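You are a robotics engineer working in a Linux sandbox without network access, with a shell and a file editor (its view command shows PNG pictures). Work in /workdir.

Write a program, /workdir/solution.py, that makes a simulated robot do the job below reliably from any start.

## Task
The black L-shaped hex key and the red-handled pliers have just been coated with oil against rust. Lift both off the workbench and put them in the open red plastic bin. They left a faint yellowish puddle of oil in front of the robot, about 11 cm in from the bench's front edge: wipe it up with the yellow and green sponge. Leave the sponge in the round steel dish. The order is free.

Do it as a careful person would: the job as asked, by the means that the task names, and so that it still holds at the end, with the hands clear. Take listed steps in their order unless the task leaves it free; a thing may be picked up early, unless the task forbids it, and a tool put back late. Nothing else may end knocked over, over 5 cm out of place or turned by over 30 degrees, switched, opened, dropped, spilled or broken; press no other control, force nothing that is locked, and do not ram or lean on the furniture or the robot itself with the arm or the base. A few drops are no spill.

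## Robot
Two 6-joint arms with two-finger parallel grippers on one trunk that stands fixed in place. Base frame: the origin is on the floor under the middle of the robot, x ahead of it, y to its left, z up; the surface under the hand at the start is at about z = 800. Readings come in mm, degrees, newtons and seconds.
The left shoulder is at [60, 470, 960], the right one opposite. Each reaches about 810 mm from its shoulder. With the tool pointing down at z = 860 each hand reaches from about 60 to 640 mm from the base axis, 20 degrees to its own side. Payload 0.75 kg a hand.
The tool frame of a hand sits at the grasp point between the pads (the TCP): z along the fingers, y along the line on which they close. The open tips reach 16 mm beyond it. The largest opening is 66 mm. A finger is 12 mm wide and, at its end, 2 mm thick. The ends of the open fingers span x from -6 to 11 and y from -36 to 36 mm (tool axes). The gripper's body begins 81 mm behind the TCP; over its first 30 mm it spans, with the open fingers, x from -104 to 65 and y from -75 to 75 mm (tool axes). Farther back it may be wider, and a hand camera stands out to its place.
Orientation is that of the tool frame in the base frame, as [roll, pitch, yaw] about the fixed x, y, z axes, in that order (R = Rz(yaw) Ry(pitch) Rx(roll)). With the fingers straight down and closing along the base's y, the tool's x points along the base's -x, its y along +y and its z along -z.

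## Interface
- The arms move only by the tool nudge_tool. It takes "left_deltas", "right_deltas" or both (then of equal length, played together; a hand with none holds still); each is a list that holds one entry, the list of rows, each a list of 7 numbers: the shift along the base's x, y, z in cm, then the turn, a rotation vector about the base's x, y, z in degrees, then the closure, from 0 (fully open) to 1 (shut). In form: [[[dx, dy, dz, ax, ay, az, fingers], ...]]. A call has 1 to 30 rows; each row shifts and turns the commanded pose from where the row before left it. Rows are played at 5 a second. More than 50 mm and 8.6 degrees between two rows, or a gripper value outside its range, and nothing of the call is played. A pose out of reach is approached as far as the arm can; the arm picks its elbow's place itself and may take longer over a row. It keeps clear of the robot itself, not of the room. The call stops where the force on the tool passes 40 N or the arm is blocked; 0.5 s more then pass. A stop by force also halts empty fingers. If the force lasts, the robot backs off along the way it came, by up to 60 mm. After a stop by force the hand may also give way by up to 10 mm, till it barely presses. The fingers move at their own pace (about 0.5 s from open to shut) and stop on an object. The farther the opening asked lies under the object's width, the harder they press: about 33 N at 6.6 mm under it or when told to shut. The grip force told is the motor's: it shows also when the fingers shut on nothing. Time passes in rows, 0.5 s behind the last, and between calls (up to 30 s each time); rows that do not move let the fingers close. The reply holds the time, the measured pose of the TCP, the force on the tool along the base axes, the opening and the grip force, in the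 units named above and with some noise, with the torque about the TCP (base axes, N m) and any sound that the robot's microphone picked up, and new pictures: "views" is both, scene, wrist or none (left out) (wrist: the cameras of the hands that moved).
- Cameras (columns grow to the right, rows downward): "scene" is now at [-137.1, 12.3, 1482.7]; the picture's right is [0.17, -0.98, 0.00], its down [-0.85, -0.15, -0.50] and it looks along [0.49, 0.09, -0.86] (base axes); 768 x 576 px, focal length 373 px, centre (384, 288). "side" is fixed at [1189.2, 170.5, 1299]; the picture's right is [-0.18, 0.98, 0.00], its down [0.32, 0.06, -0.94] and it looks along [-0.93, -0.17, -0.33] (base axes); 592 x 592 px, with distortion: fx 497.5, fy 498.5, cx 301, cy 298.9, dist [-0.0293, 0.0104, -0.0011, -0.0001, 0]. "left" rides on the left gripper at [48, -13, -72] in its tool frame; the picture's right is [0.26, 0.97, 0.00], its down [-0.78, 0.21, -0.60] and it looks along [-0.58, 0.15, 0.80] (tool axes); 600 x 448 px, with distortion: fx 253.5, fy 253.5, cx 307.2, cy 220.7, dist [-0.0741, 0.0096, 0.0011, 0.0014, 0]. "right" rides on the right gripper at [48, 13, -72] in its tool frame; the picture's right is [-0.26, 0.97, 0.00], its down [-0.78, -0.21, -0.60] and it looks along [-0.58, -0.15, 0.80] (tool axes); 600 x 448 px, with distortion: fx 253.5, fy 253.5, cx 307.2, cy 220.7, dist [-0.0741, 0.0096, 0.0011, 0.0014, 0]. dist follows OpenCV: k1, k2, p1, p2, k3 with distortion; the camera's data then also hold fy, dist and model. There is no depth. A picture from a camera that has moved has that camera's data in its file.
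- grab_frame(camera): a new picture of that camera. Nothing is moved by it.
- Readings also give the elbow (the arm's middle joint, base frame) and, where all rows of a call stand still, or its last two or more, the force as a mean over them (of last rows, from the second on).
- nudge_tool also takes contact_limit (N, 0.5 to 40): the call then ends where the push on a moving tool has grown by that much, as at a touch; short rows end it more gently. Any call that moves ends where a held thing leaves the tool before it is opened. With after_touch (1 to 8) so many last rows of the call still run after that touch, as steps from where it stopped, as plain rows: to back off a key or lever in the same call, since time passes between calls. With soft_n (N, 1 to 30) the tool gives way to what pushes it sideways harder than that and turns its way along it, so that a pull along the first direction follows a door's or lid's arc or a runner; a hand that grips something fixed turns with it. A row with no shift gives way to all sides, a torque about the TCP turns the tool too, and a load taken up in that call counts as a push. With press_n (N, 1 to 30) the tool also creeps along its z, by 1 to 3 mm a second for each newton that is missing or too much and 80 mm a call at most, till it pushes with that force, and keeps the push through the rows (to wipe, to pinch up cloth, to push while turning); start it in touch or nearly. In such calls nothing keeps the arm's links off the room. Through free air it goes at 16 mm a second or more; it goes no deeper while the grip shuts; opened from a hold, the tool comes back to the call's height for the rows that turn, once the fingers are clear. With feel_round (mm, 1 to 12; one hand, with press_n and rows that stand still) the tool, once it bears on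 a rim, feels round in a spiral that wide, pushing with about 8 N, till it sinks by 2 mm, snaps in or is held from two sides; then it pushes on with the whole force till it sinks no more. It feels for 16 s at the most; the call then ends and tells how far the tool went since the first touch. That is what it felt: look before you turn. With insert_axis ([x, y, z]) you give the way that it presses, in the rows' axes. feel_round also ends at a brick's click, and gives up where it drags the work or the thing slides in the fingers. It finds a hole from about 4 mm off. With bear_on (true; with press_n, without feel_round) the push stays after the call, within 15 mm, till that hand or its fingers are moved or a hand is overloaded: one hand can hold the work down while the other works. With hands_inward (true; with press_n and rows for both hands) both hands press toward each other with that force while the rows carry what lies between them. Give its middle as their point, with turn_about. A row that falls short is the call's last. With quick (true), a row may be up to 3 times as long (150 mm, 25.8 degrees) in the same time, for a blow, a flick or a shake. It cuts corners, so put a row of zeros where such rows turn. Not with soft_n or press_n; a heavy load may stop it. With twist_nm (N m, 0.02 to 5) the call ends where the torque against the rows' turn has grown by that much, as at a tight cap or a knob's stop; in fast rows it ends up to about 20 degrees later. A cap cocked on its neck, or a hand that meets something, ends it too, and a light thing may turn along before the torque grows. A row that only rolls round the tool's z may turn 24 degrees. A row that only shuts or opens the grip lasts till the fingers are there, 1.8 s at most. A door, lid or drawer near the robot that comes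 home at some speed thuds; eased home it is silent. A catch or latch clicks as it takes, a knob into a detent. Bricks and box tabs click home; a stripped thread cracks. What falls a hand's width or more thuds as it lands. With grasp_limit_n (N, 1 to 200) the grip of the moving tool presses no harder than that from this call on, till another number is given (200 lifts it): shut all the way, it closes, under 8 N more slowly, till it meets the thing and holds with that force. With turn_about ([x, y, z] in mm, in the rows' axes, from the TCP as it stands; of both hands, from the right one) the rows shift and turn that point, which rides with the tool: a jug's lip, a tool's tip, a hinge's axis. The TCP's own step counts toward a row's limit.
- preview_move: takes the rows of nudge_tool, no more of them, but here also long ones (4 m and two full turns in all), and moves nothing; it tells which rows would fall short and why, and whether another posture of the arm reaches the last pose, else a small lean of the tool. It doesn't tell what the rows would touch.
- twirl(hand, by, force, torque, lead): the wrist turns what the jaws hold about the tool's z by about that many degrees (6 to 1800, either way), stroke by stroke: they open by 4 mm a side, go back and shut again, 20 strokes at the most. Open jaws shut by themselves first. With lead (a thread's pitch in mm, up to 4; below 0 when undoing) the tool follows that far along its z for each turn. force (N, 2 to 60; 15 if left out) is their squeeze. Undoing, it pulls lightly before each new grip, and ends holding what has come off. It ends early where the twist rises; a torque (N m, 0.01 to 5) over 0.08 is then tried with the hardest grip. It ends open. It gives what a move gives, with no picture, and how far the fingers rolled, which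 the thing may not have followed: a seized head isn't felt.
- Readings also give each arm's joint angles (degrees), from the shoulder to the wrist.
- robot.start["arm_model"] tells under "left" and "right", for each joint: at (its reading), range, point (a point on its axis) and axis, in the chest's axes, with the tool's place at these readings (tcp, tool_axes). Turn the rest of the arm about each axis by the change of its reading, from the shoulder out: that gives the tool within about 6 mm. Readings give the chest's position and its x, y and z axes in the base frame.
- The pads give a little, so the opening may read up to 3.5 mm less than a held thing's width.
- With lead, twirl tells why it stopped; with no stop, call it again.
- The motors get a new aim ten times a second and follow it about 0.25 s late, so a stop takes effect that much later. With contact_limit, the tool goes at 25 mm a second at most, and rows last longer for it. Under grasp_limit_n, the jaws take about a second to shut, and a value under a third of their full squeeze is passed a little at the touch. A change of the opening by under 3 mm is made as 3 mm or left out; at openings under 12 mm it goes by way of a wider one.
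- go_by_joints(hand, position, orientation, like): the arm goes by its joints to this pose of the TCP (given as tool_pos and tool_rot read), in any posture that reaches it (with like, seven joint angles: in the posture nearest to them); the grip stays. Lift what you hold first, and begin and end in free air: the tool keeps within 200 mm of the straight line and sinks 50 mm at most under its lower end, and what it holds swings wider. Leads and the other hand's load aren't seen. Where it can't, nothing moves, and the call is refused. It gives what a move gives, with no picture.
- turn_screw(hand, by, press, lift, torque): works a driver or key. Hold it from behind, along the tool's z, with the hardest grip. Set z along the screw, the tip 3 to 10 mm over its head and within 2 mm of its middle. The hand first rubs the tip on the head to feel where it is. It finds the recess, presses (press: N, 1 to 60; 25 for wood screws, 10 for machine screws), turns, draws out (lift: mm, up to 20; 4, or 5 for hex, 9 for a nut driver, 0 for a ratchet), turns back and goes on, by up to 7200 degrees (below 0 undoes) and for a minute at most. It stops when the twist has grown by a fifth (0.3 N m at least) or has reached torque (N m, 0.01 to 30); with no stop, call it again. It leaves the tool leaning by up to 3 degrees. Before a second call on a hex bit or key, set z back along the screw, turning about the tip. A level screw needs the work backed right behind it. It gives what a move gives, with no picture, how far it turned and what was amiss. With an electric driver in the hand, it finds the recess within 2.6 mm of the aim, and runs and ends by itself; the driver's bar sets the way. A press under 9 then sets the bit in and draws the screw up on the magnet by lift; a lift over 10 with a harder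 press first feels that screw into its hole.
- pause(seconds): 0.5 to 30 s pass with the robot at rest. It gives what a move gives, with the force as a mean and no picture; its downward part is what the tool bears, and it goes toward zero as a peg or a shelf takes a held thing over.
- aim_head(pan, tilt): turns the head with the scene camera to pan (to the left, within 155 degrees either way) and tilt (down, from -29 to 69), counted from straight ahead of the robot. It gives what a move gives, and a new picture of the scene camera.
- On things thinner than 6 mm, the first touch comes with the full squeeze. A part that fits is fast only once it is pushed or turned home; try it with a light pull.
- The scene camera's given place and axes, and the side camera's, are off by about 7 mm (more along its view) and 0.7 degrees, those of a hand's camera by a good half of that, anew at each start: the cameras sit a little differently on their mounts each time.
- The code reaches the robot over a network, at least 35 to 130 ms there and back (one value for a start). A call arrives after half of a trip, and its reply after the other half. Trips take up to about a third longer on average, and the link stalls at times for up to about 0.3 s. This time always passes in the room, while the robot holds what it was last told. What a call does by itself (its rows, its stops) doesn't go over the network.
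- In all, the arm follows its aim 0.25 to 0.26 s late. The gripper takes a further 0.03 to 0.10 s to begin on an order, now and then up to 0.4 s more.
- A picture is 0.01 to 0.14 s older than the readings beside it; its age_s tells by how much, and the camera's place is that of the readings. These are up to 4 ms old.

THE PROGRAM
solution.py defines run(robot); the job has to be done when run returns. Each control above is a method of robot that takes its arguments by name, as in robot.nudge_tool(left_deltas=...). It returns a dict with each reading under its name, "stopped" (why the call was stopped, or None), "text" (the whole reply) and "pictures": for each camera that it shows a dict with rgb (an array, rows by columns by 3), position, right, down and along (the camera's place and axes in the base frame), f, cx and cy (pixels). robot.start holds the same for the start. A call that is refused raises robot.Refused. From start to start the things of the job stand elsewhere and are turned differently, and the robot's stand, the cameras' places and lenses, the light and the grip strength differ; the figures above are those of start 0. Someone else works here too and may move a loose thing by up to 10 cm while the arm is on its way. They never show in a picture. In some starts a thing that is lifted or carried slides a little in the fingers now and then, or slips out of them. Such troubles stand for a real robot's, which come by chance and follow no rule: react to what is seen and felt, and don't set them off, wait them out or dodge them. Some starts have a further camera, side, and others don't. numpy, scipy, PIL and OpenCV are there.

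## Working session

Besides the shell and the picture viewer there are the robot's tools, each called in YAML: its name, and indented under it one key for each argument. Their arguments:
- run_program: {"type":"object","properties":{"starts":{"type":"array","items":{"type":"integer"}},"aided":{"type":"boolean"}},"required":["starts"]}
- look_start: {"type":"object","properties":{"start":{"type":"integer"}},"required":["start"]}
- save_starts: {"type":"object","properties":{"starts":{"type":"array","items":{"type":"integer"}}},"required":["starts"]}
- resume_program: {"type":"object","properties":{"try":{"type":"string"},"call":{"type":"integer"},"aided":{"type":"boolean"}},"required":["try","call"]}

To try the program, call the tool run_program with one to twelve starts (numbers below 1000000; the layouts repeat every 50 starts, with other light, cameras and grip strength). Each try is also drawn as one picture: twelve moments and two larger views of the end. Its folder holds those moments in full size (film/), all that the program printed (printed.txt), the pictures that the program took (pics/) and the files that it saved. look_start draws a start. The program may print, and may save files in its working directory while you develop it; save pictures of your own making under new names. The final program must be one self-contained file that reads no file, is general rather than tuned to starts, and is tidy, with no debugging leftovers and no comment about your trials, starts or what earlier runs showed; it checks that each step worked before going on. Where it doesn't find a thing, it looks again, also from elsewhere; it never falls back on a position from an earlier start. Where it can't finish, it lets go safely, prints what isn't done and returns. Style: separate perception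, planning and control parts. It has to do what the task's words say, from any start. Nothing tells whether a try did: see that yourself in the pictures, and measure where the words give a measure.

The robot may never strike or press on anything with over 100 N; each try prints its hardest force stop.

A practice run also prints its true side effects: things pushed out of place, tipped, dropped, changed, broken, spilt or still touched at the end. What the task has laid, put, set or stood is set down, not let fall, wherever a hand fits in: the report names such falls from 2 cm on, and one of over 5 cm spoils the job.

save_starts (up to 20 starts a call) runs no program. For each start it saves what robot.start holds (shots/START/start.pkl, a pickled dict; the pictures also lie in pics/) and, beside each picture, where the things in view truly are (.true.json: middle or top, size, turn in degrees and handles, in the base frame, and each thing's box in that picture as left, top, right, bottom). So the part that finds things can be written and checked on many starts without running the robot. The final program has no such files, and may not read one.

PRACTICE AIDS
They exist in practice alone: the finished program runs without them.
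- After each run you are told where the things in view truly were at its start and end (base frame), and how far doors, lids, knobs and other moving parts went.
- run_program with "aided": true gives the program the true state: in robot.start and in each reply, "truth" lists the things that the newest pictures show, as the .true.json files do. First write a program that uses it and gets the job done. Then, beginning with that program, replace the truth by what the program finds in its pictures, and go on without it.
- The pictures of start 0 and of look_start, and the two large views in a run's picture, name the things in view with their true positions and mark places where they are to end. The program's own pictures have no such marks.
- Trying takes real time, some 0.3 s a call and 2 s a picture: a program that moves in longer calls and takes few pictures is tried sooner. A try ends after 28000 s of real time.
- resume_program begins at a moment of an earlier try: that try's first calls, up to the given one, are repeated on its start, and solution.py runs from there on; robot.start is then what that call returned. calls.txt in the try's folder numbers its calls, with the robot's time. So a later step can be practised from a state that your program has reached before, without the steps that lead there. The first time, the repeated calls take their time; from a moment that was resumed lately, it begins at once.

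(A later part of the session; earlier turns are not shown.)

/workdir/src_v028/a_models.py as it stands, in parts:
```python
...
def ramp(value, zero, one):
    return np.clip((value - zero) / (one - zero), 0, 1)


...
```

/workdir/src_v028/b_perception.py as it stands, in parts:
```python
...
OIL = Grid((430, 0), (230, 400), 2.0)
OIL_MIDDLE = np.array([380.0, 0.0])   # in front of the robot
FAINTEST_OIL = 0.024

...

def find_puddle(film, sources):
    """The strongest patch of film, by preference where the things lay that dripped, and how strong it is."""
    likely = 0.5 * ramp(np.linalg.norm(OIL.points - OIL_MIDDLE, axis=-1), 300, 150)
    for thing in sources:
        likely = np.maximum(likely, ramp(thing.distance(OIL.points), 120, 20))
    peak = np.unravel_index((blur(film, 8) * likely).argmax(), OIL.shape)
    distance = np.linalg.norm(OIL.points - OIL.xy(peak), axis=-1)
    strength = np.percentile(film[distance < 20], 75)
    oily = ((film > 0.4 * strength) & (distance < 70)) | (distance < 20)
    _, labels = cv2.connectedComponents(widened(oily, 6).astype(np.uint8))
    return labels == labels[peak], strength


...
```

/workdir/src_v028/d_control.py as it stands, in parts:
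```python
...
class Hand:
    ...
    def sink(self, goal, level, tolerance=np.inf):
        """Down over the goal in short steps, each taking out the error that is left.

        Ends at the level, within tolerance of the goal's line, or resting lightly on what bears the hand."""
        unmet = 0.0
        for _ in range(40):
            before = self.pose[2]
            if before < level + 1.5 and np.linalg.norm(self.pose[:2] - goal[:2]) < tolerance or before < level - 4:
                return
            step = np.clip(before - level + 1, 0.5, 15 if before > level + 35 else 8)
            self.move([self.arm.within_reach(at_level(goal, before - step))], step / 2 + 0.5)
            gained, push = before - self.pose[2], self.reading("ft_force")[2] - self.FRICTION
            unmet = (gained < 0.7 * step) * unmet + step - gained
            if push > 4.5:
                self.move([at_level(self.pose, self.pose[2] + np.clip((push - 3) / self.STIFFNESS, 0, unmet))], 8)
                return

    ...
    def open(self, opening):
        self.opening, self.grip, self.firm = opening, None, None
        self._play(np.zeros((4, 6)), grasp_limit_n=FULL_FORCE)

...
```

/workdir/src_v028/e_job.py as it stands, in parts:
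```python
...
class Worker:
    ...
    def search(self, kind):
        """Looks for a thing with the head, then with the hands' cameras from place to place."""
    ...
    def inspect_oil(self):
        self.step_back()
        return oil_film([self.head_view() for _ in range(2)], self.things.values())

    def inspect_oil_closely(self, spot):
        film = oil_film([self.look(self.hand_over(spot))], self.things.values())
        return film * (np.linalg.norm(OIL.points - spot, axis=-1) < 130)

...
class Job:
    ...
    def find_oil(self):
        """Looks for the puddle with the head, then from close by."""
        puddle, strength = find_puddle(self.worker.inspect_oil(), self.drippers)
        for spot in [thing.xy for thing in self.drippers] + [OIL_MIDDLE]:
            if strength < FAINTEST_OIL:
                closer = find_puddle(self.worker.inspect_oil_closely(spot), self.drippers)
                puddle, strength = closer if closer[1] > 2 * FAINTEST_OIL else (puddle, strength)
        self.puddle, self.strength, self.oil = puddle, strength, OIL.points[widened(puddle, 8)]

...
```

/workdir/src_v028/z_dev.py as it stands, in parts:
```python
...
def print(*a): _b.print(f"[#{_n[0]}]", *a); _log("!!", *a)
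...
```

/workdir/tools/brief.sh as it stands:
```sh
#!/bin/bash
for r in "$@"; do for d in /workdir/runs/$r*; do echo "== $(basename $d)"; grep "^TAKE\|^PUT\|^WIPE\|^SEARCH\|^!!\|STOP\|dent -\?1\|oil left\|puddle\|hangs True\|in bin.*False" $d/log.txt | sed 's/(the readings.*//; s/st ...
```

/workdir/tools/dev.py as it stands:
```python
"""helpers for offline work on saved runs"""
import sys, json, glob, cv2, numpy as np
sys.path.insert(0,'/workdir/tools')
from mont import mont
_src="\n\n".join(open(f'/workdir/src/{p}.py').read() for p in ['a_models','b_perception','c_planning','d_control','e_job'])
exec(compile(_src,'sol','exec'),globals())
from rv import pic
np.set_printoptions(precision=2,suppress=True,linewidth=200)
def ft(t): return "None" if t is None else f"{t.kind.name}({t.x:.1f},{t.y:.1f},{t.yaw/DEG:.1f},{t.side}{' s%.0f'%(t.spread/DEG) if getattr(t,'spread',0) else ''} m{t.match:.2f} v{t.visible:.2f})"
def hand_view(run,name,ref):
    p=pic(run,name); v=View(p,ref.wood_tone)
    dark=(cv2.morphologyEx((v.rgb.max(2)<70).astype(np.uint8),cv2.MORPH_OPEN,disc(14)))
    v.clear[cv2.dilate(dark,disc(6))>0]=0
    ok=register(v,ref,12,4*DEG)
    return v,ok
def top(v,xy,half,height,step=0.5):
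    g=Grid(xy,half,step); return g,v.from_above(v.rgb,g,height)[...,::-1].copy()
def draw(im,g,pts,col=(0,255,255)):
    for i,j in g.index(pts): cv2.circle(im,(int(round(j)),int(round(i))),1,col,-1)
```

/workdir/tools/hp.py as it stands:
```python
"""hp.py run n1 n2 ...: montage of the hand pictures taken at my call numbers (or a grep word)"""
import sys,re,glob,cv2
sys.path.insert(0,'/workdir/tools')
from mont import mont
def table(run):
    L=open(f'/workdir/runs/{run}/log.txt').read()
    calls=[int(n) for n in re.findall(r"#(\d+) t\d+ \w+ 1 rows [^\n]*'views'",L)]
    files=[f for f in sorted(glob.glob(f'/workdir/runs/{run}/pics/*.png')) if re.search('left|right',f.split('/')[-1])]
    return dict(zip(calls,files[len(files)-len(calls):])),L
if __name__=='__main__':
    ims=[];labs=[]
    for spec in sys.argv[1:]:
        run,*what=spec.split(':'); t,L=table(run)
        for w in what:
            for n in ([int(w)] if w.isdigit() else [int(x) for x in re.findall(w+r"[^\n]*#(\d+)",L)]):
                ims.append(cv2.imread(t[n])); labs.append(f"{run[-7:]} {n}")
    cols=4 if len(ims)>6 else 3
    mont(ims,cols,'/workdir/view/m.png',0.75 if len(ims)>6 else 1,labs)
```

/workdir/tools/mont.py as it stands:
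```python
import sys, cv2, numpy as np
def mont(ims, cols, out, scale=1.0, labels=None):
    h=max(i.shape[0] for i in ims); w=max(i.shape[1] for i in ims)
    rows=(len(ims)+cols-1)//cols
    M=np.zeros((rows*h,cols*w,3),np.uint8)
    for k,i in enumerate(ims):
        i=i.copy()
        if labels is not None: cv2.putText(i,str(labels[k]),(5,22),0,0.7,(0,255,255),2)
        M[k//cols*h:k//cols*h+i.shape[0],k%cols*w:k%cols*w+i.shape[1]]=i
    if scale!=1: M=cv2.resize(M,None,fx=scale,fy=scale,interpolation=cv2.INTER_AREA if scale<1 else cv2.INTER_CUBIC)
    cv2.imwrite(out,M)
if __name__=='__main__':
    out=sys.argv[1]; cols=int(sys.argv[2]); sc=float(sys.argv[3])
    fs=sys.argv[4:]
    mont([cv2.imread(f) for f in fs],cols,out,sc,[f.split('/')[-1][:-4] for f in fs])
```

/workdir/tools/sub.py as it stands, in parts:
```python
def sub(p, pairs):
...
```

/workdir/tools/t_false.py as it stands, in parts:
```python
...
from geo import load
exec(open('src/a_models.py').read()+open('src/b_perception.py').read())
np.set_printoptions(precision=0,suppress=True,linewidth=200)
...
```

```bash
cd /workdir && python3 - <<'P'
import re
for l in open('/tmp/mv1.txt').read().splitlines()[1:]:
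    c=[float(x) for x in re.findall(r"(?:key|pliers) (\d+)'",l)]
    if max(c)>46 or re.search(r"hex key (3\d|4\d)'",l): print(l)
P
(timeout 560 python3 tools/t_moves.py 2 > /tmp/mv2.txt &  timeout 560 python3 tools/t_moves.py 3 > /tmp/mv3.txt; wait); wc -l /tmp/mv[23].txt; grep inf /tmp/mv[23].txt
```

```text
  109 /tmp/mv2.txt
  111 /tmp/mv3.txt
  220 total
/tmp/mv2.txt:12 bin bin(338.0,99.5,276.9,1 m1.00 v1.00) ['hex key 8', 'pliers inf']
/tmp/mv2.txt:15 pliers pliers(437.7,-158.5,221.4,1 m1.00 v1.00) ['pliers inf']
/tmp/mv3.txt:3 bin bin(428.1,34.2,270.0,1 m1.00 v1.00) ['hex key inf', 'pliers inf']
```

```bash
cd /workdir && python3 - <<'P'
import re,glob
for f in sorted(glob.glob('/workdir/runs/0[23][0189]*/log.txt')):
    if f.split('/')[3]<'028': continue
    L=open(f).read(); o=[]
    for m in re.finditer(r"PUT left (hex key|pliers) cost ([\d.]+) \[([^\]]*)\] \[([^\]]*)\]\n(?:(?!PUT|TAKE).*\n)*?  RELEASE .* z ([\d.]+) load low (\d+) high (\d+)",L):
        p=list(map(float,m[3].split())); a=list(map(float,m[4].split()))
        h=9 if m[1]=='hex key' else 17
        o.append(f"{m[1][:3]} plan {p[2]:.0f} tilt {(a[1]**2+a[2]**2)**.5:.0f} got {float(m[5])-p[2]:+.0f} low {m[6]} fall {(int(m[6])+int(m[7])-h)/2-804:.0f}")
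    print(f.split('/')[3],' | '.join(o))
P
```

```text
028_start11 hex plan 824 tilt 10 got -11 low 793 fall 0 | pli plan 834 tilt 0 got +12 low 817 fall 36
028_start13 hex plan 827 tilt 0 got -14 low 790 fall 4 | pli plan 837 tilt 0 got +6 low 810 fall 42
028_start14 hex plan 807 tilt 10 got +3 low 807 fall 6 | pli plan 844 tilt 10 got -1 low 802 fall 31
028_start15 hex plan 810 tilt 10 got -2 low 803 fall 4 | pli plan 834 tilt 0 got +4 low 809 fall 29
028_start16 hex plan 809 tilt 0 got -5 low 803 fall -0 | pli plan 837 tilt 0 got -8 low 796 fall 27
028_start55 hex plan 818 tilt 10 got -2 low 802 fall 6 | pli plan 834 tilt 0 got +9 low 814 fall 34
029_start17 hex plan 847 tilt 10 got -3 low 801 fall 16 | pli plan 834 tilt 0 got +6 low 819 fall 38
029_start18 hex plan 822 tilt 0 got -4 low 800 fall 6 | pli plan 844 tilt 10 got -7 low 797 fall 25
029_start19 hex plan 812 tilt 0 got -4 low 800 fall 1 | pli plan 834 tilt 0 got +5 low 812 fall 30
029_start20 hex plan 807 tilt 10 got +1 low 805 fall 3 | pli plan 835 tilt 0 got +6 low 809 fall 30
029_start21 hex plan 806 tilt 0 got -0 low 804 fall 3 | pli plan 834 tilt 0 got +2 low 808 fall 28
029_start22 hex plan 830 tilt 8 got -12 low 793 fall 4 | pli plan 844 tilt 10 got -6 low 799 fall 26
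030_start1 hex plan 820 tilt 10 got -11 low 793 fall -1 | pli plan 844 tilt 10 got -8 low 796 fall 24
030_start23 hex plan 807 tilt 10 got -7 low 797 fall -4 | pli plan 844 tilt 10 got -8 low 796 fall 24
030_start26 hex plan 826 tilt 10 got -12 low 793 fall -1 | pli plan 837 tilt 0 got -3 low 801 fall 32
030_start27 hex plan 828 tilt 10 got -9 low 794 fall 6 | pli plan 834 tilt 0 got +2 low 808 fall 28
030_start28 hex plan 816 tilt 10 got -2 low 802 fall 8 | pli plan 834 tilt 0 got +11 low 816 fall 36
030_start29 hex plan 810 tilt 13 got -1 low 803 fall 4 | pli plan 844 tilt 10 got -11 low 793 fall 22
```

```bash
cd /workdir && awk '/PUT left pliers/{f=1} f{print} /in bin pliers/{f=0}' runs/030_start23/log.txt | grep -v "track " | tail -32 | cut -c1-170; python3 tools/hp.py 030_start23:$(grep -B3 "in bin pliers" runs/030_start23/log.txt | grep -o "#[0-9]*" | head -1 | tr -d '#'); ls runs/030_start23/film
```

```text
    #135 t179 left 2 rows [-0.3  0.2 -8. ]  -> w 51.0 g 28.9 F [3.0, -1.6, 4.7]  
      goal [385.4 313.2 879.4] [ 2.3 -0.4 10. ] err [-0.  -0.1  0. ] [-0.1 -0.1  0. ]
    #136 t180 left 2 rows [ 0.   0.1 -8. ]  -> w 51.0 g 28.9 F [1.7, -0.8, 3.1]  
      goal [385.4 313.2 871.4] [ 2.3 -0.4 10. ] err [ 0.2 -0.1 -0.5] [ 0.2 -0.1 -0.2]
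  survey #137 moved=False 
    #138 t182 left 2 rows [ -0.2   0.1 -15. ]  -> w 51.0 g 28.6 F [4.0, -1.6, 4.0]  
      goal [385.4 313.2 855.9] [ 2.3 -0.4 10. ] err [-0.3  0.5 -0.2] [ 0.4 -0.   0.1]
    #139 t183 left 2 rows [ 0.3 -0.5 -8. ]  -> w 51.0 g 28.8 F [4.4, -0.3, 4.2]  
      goal [385.4 313.2 847.7] [ 2.3 -0.4 10. ] err [ 0.   0.2 -0. ] [ 0.1  0.1 -0.1]
    #140 t184 left 2 rows [ 0.  -0.2 -8. ]  -> w 51.0 g 29.1 F [3.3, -1.6, 4.1]  
      goal [385.4 313.2 839.7] [ 2.3 -0.4 10. ] err [-0.4 -0.5  1. ] [-0.4  0.   0.1]
    #141 t185 left 2 rows [ 0.4  0.6 -8. ]  -> w 51.0 g 28.6 F [4.5, -2.0, 10.1]  
      goal [385.4 313.2 832.7] [ 2.3 -0.4 10. ] err [ 1.1 -0.9  2.9] [-0.9 -0.2 -0.3]
    #142 t186 left 2 rows [-1.   0.9 -5.1]  -> w 51.0 g 28.7 F [0.5, 0.7, 17.8]  
      goal [385.4 313.2 830.5] [ 2.3 -0.4 10. ] err [ 1.9 -0.9  4.6] [-0.7 -0.3 -0.7]
    #143 t187 left 2 rows [0.  0.  8.4]  -> w 51.0 g 28.9 F [3.0, -1.9, 5.0]  
      goal [387.3 312.3 843.6] [ 1.6 -0.7  9.3] err [-2.1 -0.7 -7.9] [ 0.8 -0.1  0.6]
  RELEASE pliers z 835.7 load low 796 high 878
    #144 t188 left 4 rows [0. 0. 0.] {'grasp_limit_n': 200.0} -> w 60.9 g 0.1 F [2.7, -1.9, 4.9]  
    #145 t189 left 2 rows [ 0.  0. 12.]  -> w 60.9 g 0.1 F [-7.4, 2.2, -5.3]  
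      goal [385.  311.7 847.8] [ 2.4 -0.8  9.9] err [-5.1  3.1 -9.6] [0.5 0.8 1.7]
    #146 t190 left 2 rows [ 4.7 -2.9 12.2]  -> w 60.9 g 0.1 F [-2.2, 0.9, -8.9]  
      goal [385.  311.7 850.2] [ 2.4 -0.8  9.9] err [-2.3  1.8 -5.7] [0.4 0.7 1.1]
    #147 t191 left 2 rows [ 2.  -1.6 12.1]  -> w 60.9 g 0.1 F [-2.5, 1.2, -9.6]  
      goal [385.  311.7 856.5] [ 2.4 -0.8  9.9] err [ 0.8 -0.4  0.6] [-0.3 -0.1 -0. ]
    #148 t192 left 2 rows [-0.8  0.4 12. ]  -> w 60.9 g 0.0 F [-2.3, 1.0, -8.4]  
      goal [385.  311.7 869.1] [ 2.4 -0.8  9.9] err [ 0.8 -0.5 -0.1] [-0.1 -0.2 -0. ]
    #149 t194 left 6 rows [ -0.8   0.5 107. ]  -> w 60.9 g 0.1 F [-1.8, 0.7, -7.9]  
      goal [385.  311.7 976. ] [ 2.4 -0.8  9.9] err [ 5.3 -0.2 -1.4] [-0.   0.2  0. ]
    #150 t194 left 1 rows [0. 0. 0.] {'views': 'wrist'} -> w 60.9 g 0.0 F [-1.9, 1.4, -9.1]  
  look left ok=True shift [-5.2 -8.7 -3.4] twist [-1.3 -0.7  2.9] pose [391.4 310.  977.6] [ 2.8 -0.7 10.1] offs [array([-1.9, -4.9,  3.7])]
  in bin pliers True pliers(361.0,310.6,180.0,1 s1 m0.84 v1.00)
00_0s.png
01_21s.png
02_55s.png
03_84s.png
04_113s.png
05_161s.png
06_190s.png
07_228s.png
08_295s.png
09_349s.png
10_379s.png
11_381s.png
```

```bash
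cd /workdir && python3 - <<'P'
import sys; sys.path.insert(0,'tools')
from sub import sub
sub('src/b_perception.py',[('''OIL_MIDDLE = np.array([380.0, 0.0])   # in front of the robot
''','''OIL_INSET = 110.0    # about how far in from the bench's front edge the puddle is said to be
'''),
('''def find_puddle(film, sources):
    """The strongest patch of film, by preference where the things lay that dripped, and how strong it is."""
    likely = 0.5 * ramp(np.linalg.norm(OIL.points - OIL_MIDDLE, axis=-1), 300, 150)
''','''def find_puddle(film, expected, sources):
    """The strongest patch of film, by preference where the things lay that dripped, and how strong it is."""
    likely = 0.5 * ramp(np.linalg.norm(OIL.points - expected, axis=-1), 350, 180)
''')])
sub('src/e_job.py',[('''        puddle, strength = find_puddle(self.worker.inspect_oil(), self.drippers)
        for spot in [thing.xy for thing in self.drippers] + [OIL_MIDDLE]:
            if strength < FAINTEST_OIL:
                closer = find_puddle(self.worker.inspect_oil_closely(spot), self.drippers)
''','''        expected = np.array([self.worker.edge + OIL_INSET, 0.0])
        puddle, strength = find_puddle(self.worker.inspect_oil(), expected, self.drippers)
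        for spot in [thing.xy for thing in self.drippers] + [expected]:
            if strength < FAINTEST_OIL:
                closer = find_puddle(self.worker.inspect_oil_closely(spot), expected, self.drippers)
''')])
P
grep -n "OIL_MIDDLE" src/*.py; ./build.sh z_dev
```

```text
(no output)
```

run_program:
  starts: [54,58,60,67,74,75]

```text
start 54: the program ran to its end; ended at 656 s after 489 calls; force stops 2, the hardest at 40 N; side effects: none; picture: runs/031_start54/film.png
truly, at the start (base frame, mm): hex key middle [478.0, 5.0, 805.0], turned -142.0 degrees; parts bin middle [381.0, 199.0, 862.0], turned 179.0 degrees; pliers middle [401.0, -88.0, 808.0], turned 0.0 degrees; sponge middle [375.0, -256.0, 816.0]; steel parts dish middle [515.0, -311.0, 821.0], turned -91.0 degrees; right washer wheel middle [635.0, 437.0, 953.0], turned to 0.0 degrees (shut 0.0, open 360.0); dipstick middle [768.0, 487.0, 1101.0], turned -124.0 degrees; new pump inlet nut middle [611.0, -107.0, 937.0], turned to -0.0 degrees (shut 0.0, open 360.0); hose coupler middle [693.0, 696.0, 1169.0], turned -135.0 degrees; oil filler neck middle [780.0, 489.0, 1090.0], slid to -0.0 (shut 0.0, open 0.0); fuel tank middle [770.0, 578.0, 1192.0], slid to -0.0 (shut 0.0, open 0.0); fuel cap middle [768.0, 575.0, 1272.0], turned -135.0 degrees; engine switch middle [813.0, 451.0, 1220.0], turned to 0.0 degrees (shut 0.0, open 90.0); pump bolt middle [595.0, 738.0, 806.0], turned -138.0 degrees
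truly, at the end (base frame, mm): hex key middle [372.0, 183.0, 809.0], turned 121.0 degrees; parts bin middle [381.0, 199.0, 862.0], turned 179.0 degrees; pliers middle [387.0, 199.0, 818.0], turned 93.0 degrees; sponge middle [512.0, -299.0, 830.0]; steel parts dish middle [515.0, -311.0, 821.0], turned -91.0 degrees; right washer wheel middle [635.0, 437.0, 953.0], turned to 0.0 degrees (shut 0.0, open 360.0)
truly, parts that move: right washer wheel turns from 0 (shut) to 360 (open) degrees: 0 at the start, 0 to 0 on the way, 0 at the end; new pump inlet nut turns from 0 (shut) to 360 (open) degrees: -0 at the start, -0 to -0 on the way, -0 at the end; oil filler neck slides from 0 (shut) to 0 (open) mm: -0 at the start, -0 to -0 on the way, -0 at the end; fuel tank slides from 0 (shut) to 0 (open) mm: -0 at the start, -0 to -0 on the way, -0 at the end; engine switch turns from 0 (shut) to 90 (open) degrees: 0 at the start, 0 to 0 on the way, 0 at the end; new pump soap barb slides from 0 (shut) to 0 (open) mm: 0 at the start, 0 to 0 on the way, 0 at the end; soap tank slides from 0 (shut) to 0 (open) mm: -0 at the start, -0 to -0 on the way, -0 at the end; right engine lug slides from 0 (shut) to 0 (open) mm: 0 at the start, 0 to 0 on the way, 0 at the end
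[#47] Looking again: the left hand met something on its way down.
[#247] Looking again: the pliers slipped out of the fingers.
[#489] Done.

start 58: the program ran to its end; ended at 425 s after 323 calls; force stops 0; side effects: none; picture: runs/031_start58/film.png
truly, at the start (base frame, mm): hex key middle [446.0, 52.0, 805.0], turned 137.0 degrees; parts bin middle [334.0, 322.0, 862.0], turned 26.0 degrees; pliers middle [401.0, -38.0, 808.0], turned 0.0 degrees; sponge middle [292.0, -188.0, 816.0]; steel parts dish middle [449.0, -183.0, 821.0], turned 81.0 degrees; new pump inlet nut middle [611.0, -57.0, 937.0], turned to -0.0 degrees (shut 0.0, open 360.0)
truly, at the end (base frame, mm): hex key middle [316.0, 351.0, 809.0], turned 147.0 degrees; parts bin middle [335.0, 320.0, 862.0], turned 26.0 degrees; pliers middle [349.0, 312.0, 815.0], turned 118.0 degrees; sponge middle [450.0, -183.0, 830.0]; steel parts dish middle [449.0, -183.0, 821.0], turned 81.0 degrees; right washer wheel middle [636.0, 486.0, 953.0], turned to 0.0 degrees (shut 0.0, open 360.0)
truly, parts that move: new pump inlet nut turns from 0 (shut) to 360 (open) degrees: -0 at the start, -0 to -0 on the way, -0 at the end; right washer wheel turns from 0 (shut) to 360 (open) degrees: 0 at the start, 0 to 0 on the way, 0 at the end; new pump soap barb slides from 0 (shut) to 0 (open) mm: 0 at the start, 0 to 0 on the way, 0 at the end
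[#180] Looking again: a finger landed on the sponge.
[#323] Done.

start 60: the program ran to its end; ended at 447 s after 364 calls; force stops 0; side effects: pliers was let fall 2 cm into its place; picture: runs/031_start60/film.png
truly, at the start (base frame, mm): hex key middle [524.0, 73.0, 805.0], turned -116.0 degrees; parts bin middle [309.0, 146.0, 862.0], turned 79.0 degrees; pliers middle [380.0, -73.0, 808.0], turned -165.0 degrees; sponge middle [311.0, -197.0, 816.0]; steel parts dish middle [470.0, -236.0, 821.0], turned 175.0 degrees; new pump inlet nut middle [611.0, -107.0, 937.0], turned to -0.0 degrees (shut 0.0, open 360.0); socket middle [615.0, 58.0, 813.0], turned -75.0 degrees; socket middle [615.0, 130.0, 813.0], turned -115.0 degrees
truly, at the end (base frame, mm): hex key middle [296.0, 143.0, 809.0], turned -158.0 degrees; parts bin middle [309.0, 146.0, 862.0], turned 79.0 degrees; pliers middle [314.0, 158.0, 821.0], turned 172.0 degrees; sponge middle [475.0, -231.0, 830.0]; steel parts dish middle [470.0, -236.0, 821.0], turned 175.0 degrees; right washer wheel middle [635.0, 437.0, 953.0], turned to 0.0 degrees (shut 0.0, open 360.0)
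truly, parts that move: new pump inlet nut turns from 0 (shut) to 360 (open) degrees: -0 at the start, -0 to -0 on the way, -0 at the end; right washer wheel turns from 0 (shut) to 360 (open) degrees: 0 at the start, 0 to 0 on the way, 0 at the end; new pump soap barb slides from 0 (shut) to 0 (open) mm: 0 at the start, 0 to 0 on the way, 0 at the end
[#364] Done.

start 67: the program ran to its end; ended at 431 s after 317 calls; force stops 1, the hardest at 40 N; side effects: none; picture: runs/031_start67/film.png
truly, at the start (base frame, mm): hex key middle [580.0, 108.0, 805.0], turned 23.0 degrees; parts bin middle [385.0, 246.0, 862.0], turned 33.0 degrees; pliers middle [451.0, -88.0, 808.0], turned 0.0 degrees; sponge middle [369.0, -248.0, 816.0]; steel parts dish middle [540.0, -250.0, 821.0], turned -90.0 degrees; hose coupler middle [743.0, 696.0, 1169.0], turned -135.0 degrees; pump bolt middle [645.0, 738.0, 806.0], turned -138.0 degrees; right washer wheel middle [685.0, 437.0, 953.0], turned to 0.0 degrees (shut 0.0, open 360.0)
truly, at the end (base frame, mm): hex key middle [355.0, 260.0, 809.0], turned 154.0 degrees; parts bin middle [385.0, 246.0, 862.0], turned 33.0 degrees; pliers middle [374.0, 267.0, 821.0], turned -57.0 degrees; sponge middle [544.0, -250.0, 830.0]; steel parts dish middle [540.0, -250.0, 821.0], turned -90.0 degrees; right washer wheel middle [685.0, 437.0, 953.0], turned to 0.0 degrees (shut 0.0, open 360.0)
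truly, parts that move: right washer wheel turns from 0 (shut) to 360 (open) degrees: 0 at the start, 0 to 0 on the way, 0 at the end; new pump inlet nut turns from 0 (shut) to 360 (open) degrees: -0 at the start, -0 to -0 on the way, -0 at the end; new pump soap barb slides from 0 (shut) to 0 (open) mm: 0 at the start, 0 to 0 on the way, 0 at the end
[#88] Looking again: a close look showed the pliers elsewhere.
[#317] Done.

start 74: the program ran to its end; ended at 494 s after 380 calls; force stops 0; side effects: none; picture: runs/031_start74/film.png
truly, at the start (base frame, mm): hex key middle [568.0, 55.0, 805.0], turned -43.0 degrees; parts bin middle [365.0, 147.0, 862.0], turned 31.0 degrees; pliers middle [467.0, -120.0, 808.0], turned -173.0 degrees; sponge middle [337.0, -327.0, 816.0]; steel parts dish middle [501.0, -312.0, 821.0], turned -158.0 degrees; new pump inlet nut middle [661.0, -157.0, 937.0], turned to -0.0 degrees (shut 0.0, open 360.0)
truly, at the end (base frame, mm): hex key middle [380.0, 144.0, 809.0], turned -29.0 degrees; parts bin middle [365.0, 147.0, 862.0], turned 31.0 degrees; pliers middle [361.0, 161.0, 820.0], turned 123.0 degrees; sponge middle [501.0, -322.0, 830.0]; steel parts dish middle [501.0, -312.0, 821.0], turned -158.0 degrees
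truly, parts that move: new pump inlet nut turns from 0 (shut) to 360 (open) degrees: -0 at the start, -0 to -0 on the way, -0 at the end; right washer wheel turns from 0 (shut) to 360 (open) degrees: 0 at the start, 0 to 0 on the way, 0 at the end; new pump soap barb slides from 0 (shut) to 0 (open) mm: 0 at the start, 0 to 0 on the way, 0 at the end; oil filler neck slides from 0 (shut) to 0 (open) mm: -0 at the start, -0 to -0 on the way, -0 at the end
[#87] Looking again: a close look showed the pliers elsewhere.
[#380] Done.

start 75: the program ran to its end; ended at 659 s after 494 calls; force stops 0; side effects: pliers was let fall 2 cm into its place; picture: runs/031_start75/film.png
truly, at the start (base frame, mm): hex key middle [525.0, 41.0, 805.0], turned -173.0 degrees; parts bin middle [426.0, 263.0, 862.0], turned 54.0 degrees; pliers middle [501.0, -88.0, 808.0], turned 0.0 degrees; sponge middle [399.0, -292.0, 816.0]; steel parts dish middle [564.0, -292.0, 821.0], turned -171.0 degrees; new pump inlet nut middle [711.0, -107.0, 937.0], turned to -0.0 degrees (shut 0.0, open 360.0)
truly, at the end (base frame, mm): hex key middle [415.0, 261.0, 809.0], turned 178.0 degrees; parts bin middle [424.0, 264.0, 862.0], turned 54.0 degrees; pliers middle [409.0, 280.0, 818.0], turned 147.0 degrees; sponge middle [562.0, -291.0, 830.0]; steel parts dish middle [564.0, -292.0, 821.0], turned -171.0 degrees
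truly, parts that move: new pump inlet nut turns from 0 (shut) to 360 (open) degrees: -0 at the start, -0 to -0 on the way, -0 at the end; new pump soap barb slides from 0 (shut) to 0 (open) mm: 0 at the start, 0 to 0 on the way, 0 at the end; right washer wheel turns from 0 (shut) to 360 (open) degrees: 0 at the start, 0 to 0 on the way, 0 at the end
[#108] Looking again: the pliers slipped out of the fingers.
[#182] Looking again: something on the bench has moved.
[#321] Looking again: a finger landed on the sponge.
[#353] Looking again: a finger landed on the sponge.
[#494] Done.
```

```bash
cd /workdir && tools/brief.sh 031_start54 031_start75; grep -h "oil left" runs/031*/log.txt | cut -c1-40 | sort | uniq -c; for d in runs/02[489]* runs/03*; do echo $(basename $d) $(grep "^TAKE right sponge\|dent " $d/log.txt | sed 's/TAKE right sponge at \(.*\) turn \(.*\) lean \(.*\) roll.*\] \[ *\([-0-9.]*\) .*/[l\3 y\4]/; s/  dent \(-\?[01]\).*/\1/' | tr '\n' ' '); done; sed -n '/#42 /,/#48 /p' runs/031_start54/log.txt | cut -c1-160
```

```text
== 031_start54
TAKE left hex key at (75, 0) turn 0 lean -24 roll 8 open 38 cost 13.4 [505.5  -1.9 804.7] [308.3 -13.9 -21.1]
PUT left hex key cost 5.9 [401.7 248.4 811. ] [390.   16.9 -13.3]
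!! Looking again: the left hand met something on its way down.
PUT left hex key cost 0.6 [592.4 240.6 804.7] [345.    1.5 -25.3]
TAKE left hex key at (42, 0) turn 0 lean -8 roll 0 open 38 cost 5.7 [562.5 248.3 800.7] [-14.8  -2.   -7.7]
PUT left hex key cost 5.0 [389.7 176.4 815. ] [210.   0.   0.]
TAKE right pliers at (-27, 0) turn 0 lean 0 roll 0 open 66 cost 18.6 [394. -79. 800.] [0.1 0.  0. ]
PUT right pliers cost 18.6 [313.5 -23.4 800. ] [120.   0.   0.]
TAKE left pliers at (-27, 0) turn 180 lean -16 roll 0 open 66 cost 14.8 [312.7 -22.5 801.4] [300.  -13.9  -8. ]
PUT left pliers cost 14.0 [383.7 182.4 834. ] [270.   0.   0.]
    #246 t329 left 2 rows [ 0.  0. 12.]  -> w 0.0 g 22.5 F [-0.9, 1.2, -0.4] STOP  2 (left hand): the held thing left the tool; the commanded pose is now the measured one
!! Looking again: the pliers slipped out of the fingers.
SEARCH pliers
TAKE left pliers at (-27, 0) turn 180 lean -16 roll 0 open 66 cost 14.8 [322.  -29.1 801.4] [300.9 -13.7  -8.2]
PUT left pliers cost 14.0 [383.7 182.4 834. ] [270.   0.   0.]
  puddle [337.1 -54.7] area 7704 strength 0.088
TAKE right sponge at (0, 0) turn 180 lean -16 roll 0 open 66 cost 1.3 [ 376.7 -255.7  809. ] [353.8  -1.7 -15.9]
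WIPE right cost 0.0 [269.6 -27.7 809. ] [420.   13.9  -8. ] [[[270.0, -28.0], [401.0, -104.0]], [[283.0, -4.0], [415.0, -80.0]], [[269.0, -59.0], [388.0, -127.0]], [[316.
    #413 t558 right 6 rows [47.1 66.4  0. ] {'press_n': 2, 'insert_axis': [0, 0, -1]} -> w 36.4 g 8.1 F [6.1, 13.5, 2.4] STOP  5 (right hand): the force on the tool passe
    #437 t597 right 6 rows [39.6 68.3  0. ] {'press_n': 2, 'insert_axis': [0, 0, -1]} -> w 36.4 g 8.6 F [5.6, 13.9, 2.5] STOP  6 (right hand): the force on the tool passe
PUT right sponge cost 0.5 [ 515.3 -310.9  823. ] [375.    4.1 -15.5]
  oil left 0 mm2; film max 0.007 mean -0.003 of 0.088
!! Done.
== 031_start75
TAKE left hex key at (58, 0) turn 0 lean -24 roll 16 open 38 cost 15.6 [554.7  38.3 807.3] [276.3 -22.1 -18.5]
PUT left hex key cost 6.0 [447.5 253.1 823.7] [265.3 -10.6  -7.2]
TAKE right pliers at (-27, 0) turn 0 lean -24 roll 0 open 66 cost 21.1 [504.5 -78.7 802. ] [ -0.1  -0.1 -24. ]
PUT right pliers cost 19.2 [400.  33. 802.] [90. 24. -0.]
    #108 t150 right 6 rows [0. 0. 0.]  -> w 0.0 g 25.6 F [-4.7, -6.6, -1.6] STOP  1 (right hand): the held thing left the tool; the commanded pose is now the measured one
!! Looking again: the pliers slipped out of the fingers.
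SEARCH pliers
TAKE right pliers at (-27, 0) turn 0 lean -24 roll 0 open 66 cost 21.1 [505.  -76.9 802. ] [  0.1   0.  -24. ]
PUT right pliers cost 19.1 [400.  33. 802.] [90. 24. -0.]
TAKE left pliers at (-27, 0) turn 180 lean -24 roll 0 open 66 cost 14.5 [399.5  31.9 802. ] [269.9 -24.    0.1]
!! Looking again: something on the bench has moved.
TAKE left pliers at (-27, 0) turn 180 lean -24 roll 0 open 66 cost 14.5 [396.7  16.9 802. ] [269.9 -24.    0.1]
PUT left pliers cost 12.7 [436.1 268.3 837.2] [-34.7   0.    0. ]
  puddle [444.7 -59.3] area 6700 strength 0.109
TAKE right sponge at (0, 0) turn 180 lean -16 roll 0 open 66 cost 1.4 [ 409.9 -291.3  809. ] [328.8  -8.3 -13.7]
  dent -1 #269
  hangs True #275 z 857 area 14810
  hangs True #297 z 903 area 15139
!! Looking again: a finger landed on the sponge.
TAKE right sponge at (0, 0) turn 180 lean -16 roll 0 open 66 cost 1.4 [ 408.5 -291.5  809. ] [328.3  -8.4 -13.6]
  dent 1 #344
!! Looking again: a finger landed on the sponge.
TAKE right sponge at (0, 0) turn 180 lean -16 roll 0 open 66 cost 1.4 [ 405.7 -299.3  809. ] [331.1  -7.7 -14. ]
WIPE right cost 0.1 [390.4  -5.4 809. ] [405.   11.3 -11.3] [[[390.0, -5.0], [507.0, -122.0]], [[411.0, 15.0], [527.0, -101.0]], [[370.0, -26.0], [486.0, -142.0]]]
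PUT right sponge cost 0.5 [ 574.7 -292.1  823. ] [375.    4.1 -15.5]
  oil left 0 mm2; film max 0.016 mean 0.000 of 0.109
!! Done.
      1   oil left 0 mm2; film max 0.007 mean -0
      2   oil left 0 mm2; film max 0.009 mean -0
      1   oil left 0 mm2; film max 0.010 mean 0.
      1   oil left 0 mm2; film max 0.016 mean 0.
      1   oil left 0 mm2; film max 0.017 mean -0
024_start0 [l-8 y341.2] 1 [l-8 y342.1] -1 [l-8 y341.8] 0 0
024_start5 [l-8 y46.7] 0 1 [l-8 y46.] [l-8 y44.5] [l-8 y45.] [l-8 y50.1] 0 0
024_start6 [l-16 y3.3] 0 0
024_start7 [l0 y76.] 0 0
024_start8 [l-8 y139.1] 0 0
024_start9 [l0 y335.4] 0 0
028_start11 [l-16 y27.3] 0 0
028_start13 [l0 y0.1] 0 0
028_start14 [l-8 y89.5] 0 0
028_start15 [l8 y15.1] 0 0
028_start16 [l-32 y320.3] 0 0
028_start55 [l0 y45.7] 0 0
029_start17 [l-16 y-49.2] 0 0
029_start18 [l0 y113.] 0 0
029_start19 [l16 y14.4] 0 0
029_start20 [l-8 y45.9] 0 0
029_start21 [l-8 y26.1] 0 0
029_start22 [l-24 y83.8] 0 0
030_start1 [l-8 y333.2] 0 0
030_start23 [l-16 y54.4] 0 0
030_start26 [l-8 y13.9] 0 0
030_start27 [l-8 y-30.4] 0 0
030_start28 [l-8 y77.6] 0 0
030_start29 [l-16 y351.4] -1 [l-16 y353.4] 0 0
031_start54 [l-16 y353.8] 0 0
031_start58 [l-8 y137.9] -1 [l-8 y138.1] 0 0
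031_start60 [l-16 y-27.4] 0 0
031_start67 [l-16 y310.3] 0 0
031_start74 [l-24 y20.8] 0 0
031_start75 [l-16 y328.8] -1 [l-16 y328.3] 1 [l-16 y331.1] 0 0
    #42 t65 left 14 rows [ -4.7   7.9 258.1]  -> w 8.4 g 28.6 F [-2.1, 2.1, -9.4]  
      goal [ 510.    -9.5 1125.4] [-52.  -37.  -41.1] err [  9.1 -12.7  -0.2] [0.3 0.2 0. ]
    #43 t70 left 22 rows [-109.8  260.5  -11.9]  -> w 8.4 g 29.0 F [14.4, -15.8, 9.8]  
      goal [ 401.7  248.4 1109.4] [ 30.   16.9 -13.3] err [-0.7  1.8 24.7] [-1.1  3.2 -1.8]
  track bin(383.7,200.4,90.0,1 m0.92 v1.00) -> bin(384.4,200.6,89.9,1 m0.91 v1.00)
  track sponge0(376.7,-255.7,173.8,1 m0.80 v1.00) -> sponge0(376.4,-255.5,174.1,1 m0.79 v1.00)
  track dish(515.3,-310.9,-9.5,1 m0.85 v1.00) -> dish(515.2,-310.9,-9.6,1 m0.85 v1.00)
  track pliers(421.0,-79.0,0.1,1 m0.74 v1.00) -> pliers(421.0,-79.0,0.1,1 m0.74 v1.00)
  survey #44 moved=False 
    #45 t72 left 1 rows [0. 0. 0.] {'views': 'wrist'} -> w 8.4 g 29.3 F [10.8, -12.8, 6.8]  
  look left ok=True shift [ 1.8  5.4 -2.7] twist [-1.5  1.9  3.4] pose [ 394.1  247.3 1136.3] [ 29.   20.5 -15.4] offs [array([ 3. , -2.6,  3.3])]
    #46 t74 left 3 rows [  8.2   2.2 -14.7]  -> w 8.4 g 29.5 F [15.0, -16.7, 12.0]  
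      goal [ 401.7  248.4 1121.3] [ 30.   16.9 -13.3] err [-0.1  1.6 -0.5] [0.3 0.6 0.1]
    #47 t75 left 1 rows [ 0.   0.  -0.5]  -> w 8.4 g 29.1 F [14.1, -16.3, 10.6]  
      goal [ 401.6  250.  1120.4] [ 30.3  17.5 -13.3] err [ 0.2 -0.4  0. ] [-0.  -0.2 -0. ]
!! Looking again: the left hand met something on its way down.
PUT left hex key cost 0.6 [592.4 240.6 804.7] [345.    1.5 -25.3]
    #48 t78 left 16 rows [187.6  -7.4 -97.2]  -> w 8.4 g 29.1 F [-20.6, 9.7, -7.8]  
```

```bash
cd /workdir && python3 - <<'P'
import re,glob
# every touch in the logs: how far short did the hand fall in that step?
rows=[]
for f in sorted(glob.glob('/workdir/runs/0[23]*/log.txt')):
    if f.split('/')[3]<'028': continue
    L=open(f).read().splitlines()
    for i,l in enumerate(L[:-3]):
        m=re.match(r"\s+#(\d+) t\d+ (\w+) \d+ rows \[([^\]]*)\]  -> .* F \[([^\]]*)\]",l)
        if not m: continue
        d=list(map(float,m[3].split())); F=list(map(float,m[4].split(',')))
        e=re.search(r"err \[([^\]]*)\]",L[i+1])
        if e and -16<d[2]<0 and abs(d[0])+abs(d[1])<25 and F[2]>10.5: rows.append((float(e[1].split()[2]),F[2],d[2],f.split('/')[3],m[1]))
rows.sort(); print(len(rows)); [print(r) for r in rows[:16]]
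P
```

```text
138
(-0.5, 12.0, -14.7, '031_start54', '46')
(0.0, 10.6, -0.5, '031_start54', '47')
(0.8, 14.2, -8.0, '030_start28', '64')
(1.3, 12.7, -8.0, '031_start74', '109')
(1.4, 14.7, -3.9, '031_start58', '69')
(1.6, 10.9, -8.0, '030_start27', '71')
(1.6, 11.1, -8.0, '029_start20', '137')
(1.8, 10.7, -8.0, '030_start29', '62')
(2.2, 10.7, -8.0, '029_start21', '64')
(2.3, 10.8, -4.5, '030_start1', '68')
(2.3, 11.0, -8.0, '030_start26', '208')
(2.3, 12.7, -8.0, '029_start20', '27')
(2.4, 11.2, -8.0, '030_start27', '100')
(2.4, 15.3, -2.7, '030_start29', '135')
(2.6, 11.2, -2.6, '030_start23', '30')
(2.6, 13.4, -2.8, '030_start26', '105')
```

```bash
cd /workdir && python3 - <<'P'
import sys; sys.path.insert(0,'tools')
from sub import sub
sub('src/d_control.py',[('            if push > 4.5:\n','            if push > 4.5 and unmet > 0.5:\n')])
P
./build.sh z_dev
```

```text
(no output)
```

run_program:
  starts: [52,53,56,57,61,62]

```text
start 52: the program ran to its end; ended at 481 s after 363 calls; force stops 0; side effects: none; picture: runs/032_start52/film.png
truly, at the start (base frame, mm): hex key middle [522.0, 24.0, 805.0], turned -90.0 degrees; parts bin middle [342.0, 278.0, 862.0], turned -19.0 degrees; pliers middle [424.0, -84.0, 808.0], turned 86.0 degrees; sponge middle [362.0, -264.0, 816.0]; steel parts dish middle [551.0, -304.0, 821.0], turned 179.0 degrees; new pump inlet nut middle [611.0, -107.0, 937.0], turned to -0.0 degrees (shut 0.0, open 360.0); socket middle [615.0, 58.0, 813.0], turned -75.0 degrees
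truly, at the end (base frame, mm): hex key middle [335.0, 300.0, 809.0], turned 102.0 degrees; parts bin middle [340.0, 278.0, 862.0], turned -18.0 degrees; pliers middle [353.0, 283.0, 821.0], turned 67.0 degrees; sponge middle [555.0, -316.0, 830.0]; steel parts dish middle [551.0, -304.0, 821.0], turned 179.0 degrees; right washer wheel middle [635.0, 437.0, 953.0], turned to 0.0 degrees (shut 0.0, open 360.0)
truly, parts that move: new pump inlet nut turns from 0 (shut) to 360 (open) degrees: -0 at the start, -0 to -0 on the way, -0 at the end; right washer wheel turns from 0 (shut) to 360 (open) degrees: 0 at the start, 0 to 0 on the way, 0 at the end; new pump soap barb slides from 0 (shut) to 0 (open) mm: 0 at the start, 0 to 0 on the way, 0 at the end
[#89] Looking again: something on the bench has moved.
[#363] Done.

start 53: the program ran to its end; ended at 363 s after 262 calls; force stops 0; side effects: hex key was let fall 4 cm into its place; pliers was let fall 3 cm into its place; picture: runs/032_start53/film.png
truly, at the start (base frame, mm): hex key middle [547.0, -36.0, 805.0], turned 121.0 degrees; parts bin middle [372.0, 80.0, 862.0], turned 1.0 degrees; pliers middle [451.0, -138.0, 808.0], turned 0.0 degrees; sponge middle [400.0, -342.0, 816.0]; steel parts dish middle [540.0, -300.0, 821.0], turned -90.0 degrees; right washer wheel middle [686.0, 386.0, 953.0], turned to 0.0 degrees (shut 0.0, open 360.0); new pump inlet nut middle [661.0, -157.0, 937.0], turned to -0.0 degrees (shut 0.0, open 360.0); hose coupler middle [743.0, 646.0, 1169.0], turned -135.0 degrees; dipstick middle [818.0, 436.0, 1101.0], turned -124.0 degrees; oil filler neck middle [830.0, 439.0, 1090.0], slid to -0.0 (shut 0.0, open 0.0); fuel tank middle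 [820.0, 528.0, 1192.0], slid to -0.0 (shut 0.0, open 0.0); new pump soap barb middle [753.0, -235.0, 880.0], slid to 0.0 (shut 0.0, open 0.0); pump bolt middle [646.0, 688.0, 806.0], turned -138.0 degrees
truly, at the end (base frame, mm): hex key middle [372.0, 58.0, 809.0], turned 4.0 degrees; parts bin middle [373.0, 82.0, 862.0], turned 1.0 degrees; pliers middle [370.0, 71.0, 819.0], turned -87.0 degrees; sponge middle [545.0, -296.0, 830.0]; steel parts dish middle [540.0, -300.0, 821.0], turned -90.0 degrees; right washer wheel middle [686.0, 386.0, 953.0], turned to 0.0 degrees (shut 0.0, open 360.0)
truly, parts that move: right washer wheel turns from 0 (shut) to 360 (open) degrees: 0 at the start, 0 to 0 on the way, 0 at the end; new pump inlet nut turns from 0 (shut) to 360 (open) degrees: -0 at the start, -0 to -0 on the way, -0 at the end; oil filler neck slides from 0 (shut) to 0 (open) mm: -0 at the start, -0 to -0 on the way, -0 at the end; fuel tank slides from 0 (shut) to 0 (open) mm: -0 at the start, -0 to -0 on the way, -0 at the end; new pump soap barb slides from 0 (shut) to 0 (open) mm: 0 at the start, 0 to 0 on the way, 0 at the end
[#262] Done.

start 56: the program ran to its end; ended at 480 s after 348 calls; force stops 0; side effects: none; picture: runs/032_start56/film.png
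truly, at the start (base frame, mm): hex key middle [532.0, 11.0, 805.0], turned 67.0 degrees; parts bin middle [374.0, 221.0, 862.0], turned -121.0 degrees; pliers middle [451.0, -88.0, 808.0], turned 0.0 degrees; sponge middle [380.0, -271.0, 816.0]; steel parts dish middle [528.0, -270.0, 821.0], turned 4.0 degrees; new pump inlet nut middle [661.0, -107.0, 937.0], turned to -0.0 degrees (shut 0.0, open 360.0)
truly, at the end (base frame, mm): hex key middle [352.0, 220.0, 809.0], turned 170.0 degrees; parts bin middle [374.0, 221.0, 862.0], turned -120.0 degrees; pliers middle [380.0, 226.0, 820.0], turned 151.0 degrees; sponge middle [535.0, -281.0, 830.0]; steel parts dish middle [528.0, -270.0, 821.0], turned 4.0 degrees; right washer wheel middle [685.0, 437.0, 953.0], turned to 0.0 degrees (shut 0.0, open 360.0)
truly, parts that move: new pump inlet nut turns from 0 (shut) to 360 (open) degrees: -0 at the start, -0 to -0 on the way, -0 at the end; right washer wheel turns from 0 (shut) to 360 (open) degrees: 0 at the start, 0 to 0 on the way, 0 at the end; new pump soap barb slides from 0 (shut) to 0 (open) mm: 0 at the start, 0 to 0 on the way, 0 at the end
[#348] Done.

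start 57: the program ran to its end; ended at 507 s after 368 calls; force stops 0; side effects: none; picture: runs/032_start57/film.png
truly, at the start (base frame, mm): hex key middle [469.0, -6.0, 805.0], turned -100.0 degrees; parts bin middle [312.0, 201.0, 862.0], turned -27.0 degrees; pliers middle [401.0, -138.0, 808.0], turned 0.0 degrees; sponge middle [449.0, -240.0, 816.0]; steel parts dish middle [446.0, -396.0, 821.0], turned 88.0 degrees; new pump inlet nut middle [611.0, -157.0, 937.0], turned to -0.0 degrees (shut 0.0, open 360.0); socket middle [615.0, 80.0, 813.0], turned -115.0 degrees; socket middle [615.0, 8.0, 813.0], turned -75.0 degrees; socket middle [619.0, 44.0, 813.0], turned -95.0 degrees
truly, at the end (base frame, mm): hex key middle [304.0, 205.0, 809.0], turned 93.0 degrees; parts bin middle [312.0, 201.0, 862.0], turned -27.0 degrees; pliers middle [317.0, 201.0, 820.0], turned 64.0 degrees; sponge middle [447.0, -394.0, 830.0]; steel parts dish middle [446.0, -396.0, 821.0], turned 88.0 degrees; right washer wheel middle [635.0, 387.0, 953.0], turned to 0.0 degrees (shut 0.0, open 360.0); new pump inlet nut middle [611.0, -157.0, 937.0], turned to -0.0 degrees (shut 0.0, open 360.0)
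truly, parts that move: new pump inlet nut turns from 0 (shut) to 360 (open) degrees: -0 at the start, -0 to -0 on the way, -0 at the end; right washer wheel turns from 0 (shut) to 360 (open) degrees: 0 at the start, 0 to 0 on the way, 0 at the end; new pump soap barb slides from 0 (shut) to 0 (open) mm: 0 at the start, 0 to 0 on the way, 0 at the end
[#91] Looking again: a close look showed the pliers elsewhere.
[#368] Done.

start 61: the program ran to its end; ended at 478 s after 380 calls; force stops 0; side effects: none; picture: runs/032_start61/film.png
truly, at the start (base frame, mm): hex key middle [604.0, 101.0, 805.0], turned -15.0 degrees; parts bin middle [331.0, 234.0, 862.0], turned 177.0 degrees; pliers middle [432.0, -80.0, 808.0], turned 174.0 degrees; sponge middle [377.0, -194.0, 816.0]; steel parts dish middle [446.0, -340.0, 821.0], turned -4.0 degrees; hose coupler middle [743.0, 696.0, 1169.0], turned -135.0 degrees; pump bolt middle [646.0, 738.0, 806.0], turned -138.0 degrees; new pump inlet nut middle [661.0, -107.0, 937.0], turned to -0.0 degrees (shut 0.0, open 360.0); right washer wheel middle [686.0, 436.0, 953.0], turned to 0.0 degrees (shut 0.0, open 360.0)
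truly, at the end (base frame, mm): hex key middle [325.0, 260.0, 809.0], turned 116.0 degrees; parts bin middle [331.0, 234.0, 862.0], turned 177.0 degrees; pliers middle [323.0, 253.0, 820.0], turned -91.0 degrees; sponge middle [443.0, -328.0, 830.0]; steel parts dish middle [446.0, -340.0, 821.0], turned -4.0 degrees; right washer wheel middle [686.0, 436.0, 953.0], turned to 0.0 degrees (shut 0.0, open 360.0)
truly, parts that move: new pump inlet nut turns from 0 (shut) to 360 (open) degrees: -0 at the start, -0 to -0 on the way, -0 at the end; right washer wheel turns from 0 (shut) to 360 (open) degrees: 0 at the start, 0 to 0 on the way, 0 at the end; new pump soap barb slides from 0 (shut) to 0 (open) mm: 0 at the start, 0 to 0 on the way, 0 at the end
[#238] Looking again: a finger landed on the sponge.
[#380] Done.

start 62: the program ran to its end; ended at 492 s after 393 calls; force stops 0; side effects: pliers was let fall 2 cm into its place; picture: runs/032_start62/film.png
truly, at the start (base frame, mm): hex key middle [509.0, 100.0, 805.0], turned 64.0 degrees; parts bin middle [300.0, 151.0, 862.0], turned 6.0 degrees; pliers middle [406.0, -78.0, 808.0], turned -173.0 degrees; sponge middle [345.0, -206.0, 816.0]; steel parts dish middle [490.0, -250.0, 821.0], turned -90.0 degrees; new pump inlet nut middle [611.0, -107.0, 937.0], turned to -0.0 degrees (shut 0.0, open 360.0)
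truly, at the end (base frame, mm): hex key middle [289.0, 178.0, 809.0], turned 125.0 degrees; parts bin middle [298.0, 153.0, 862.0], turned 6.0 degrees; pliers middle [315.0, 150.0, 817.0], turned 95.0 degrees; sponge middle [491.0, -250.0, 830.0]; steel parts dish middle [490.0, -250.0, 821.0], turned -90.0 degrees; right washer wheel middle [635.0, 437.0, 953.0], turned to 0.0 degrees (shut 0.0, open 360.0)
truly, parts that move: new pump inlet nut turns from 0 (shut) to 360 (open) degrees: -0 at the start, -0 to -0 on the way, -0 at the end; right washer wheel turns from 0 (shut) to 360 (open) degrees: 0 at the start, 0 to 0 on the way, 0 at the end
[#393] Done.
```

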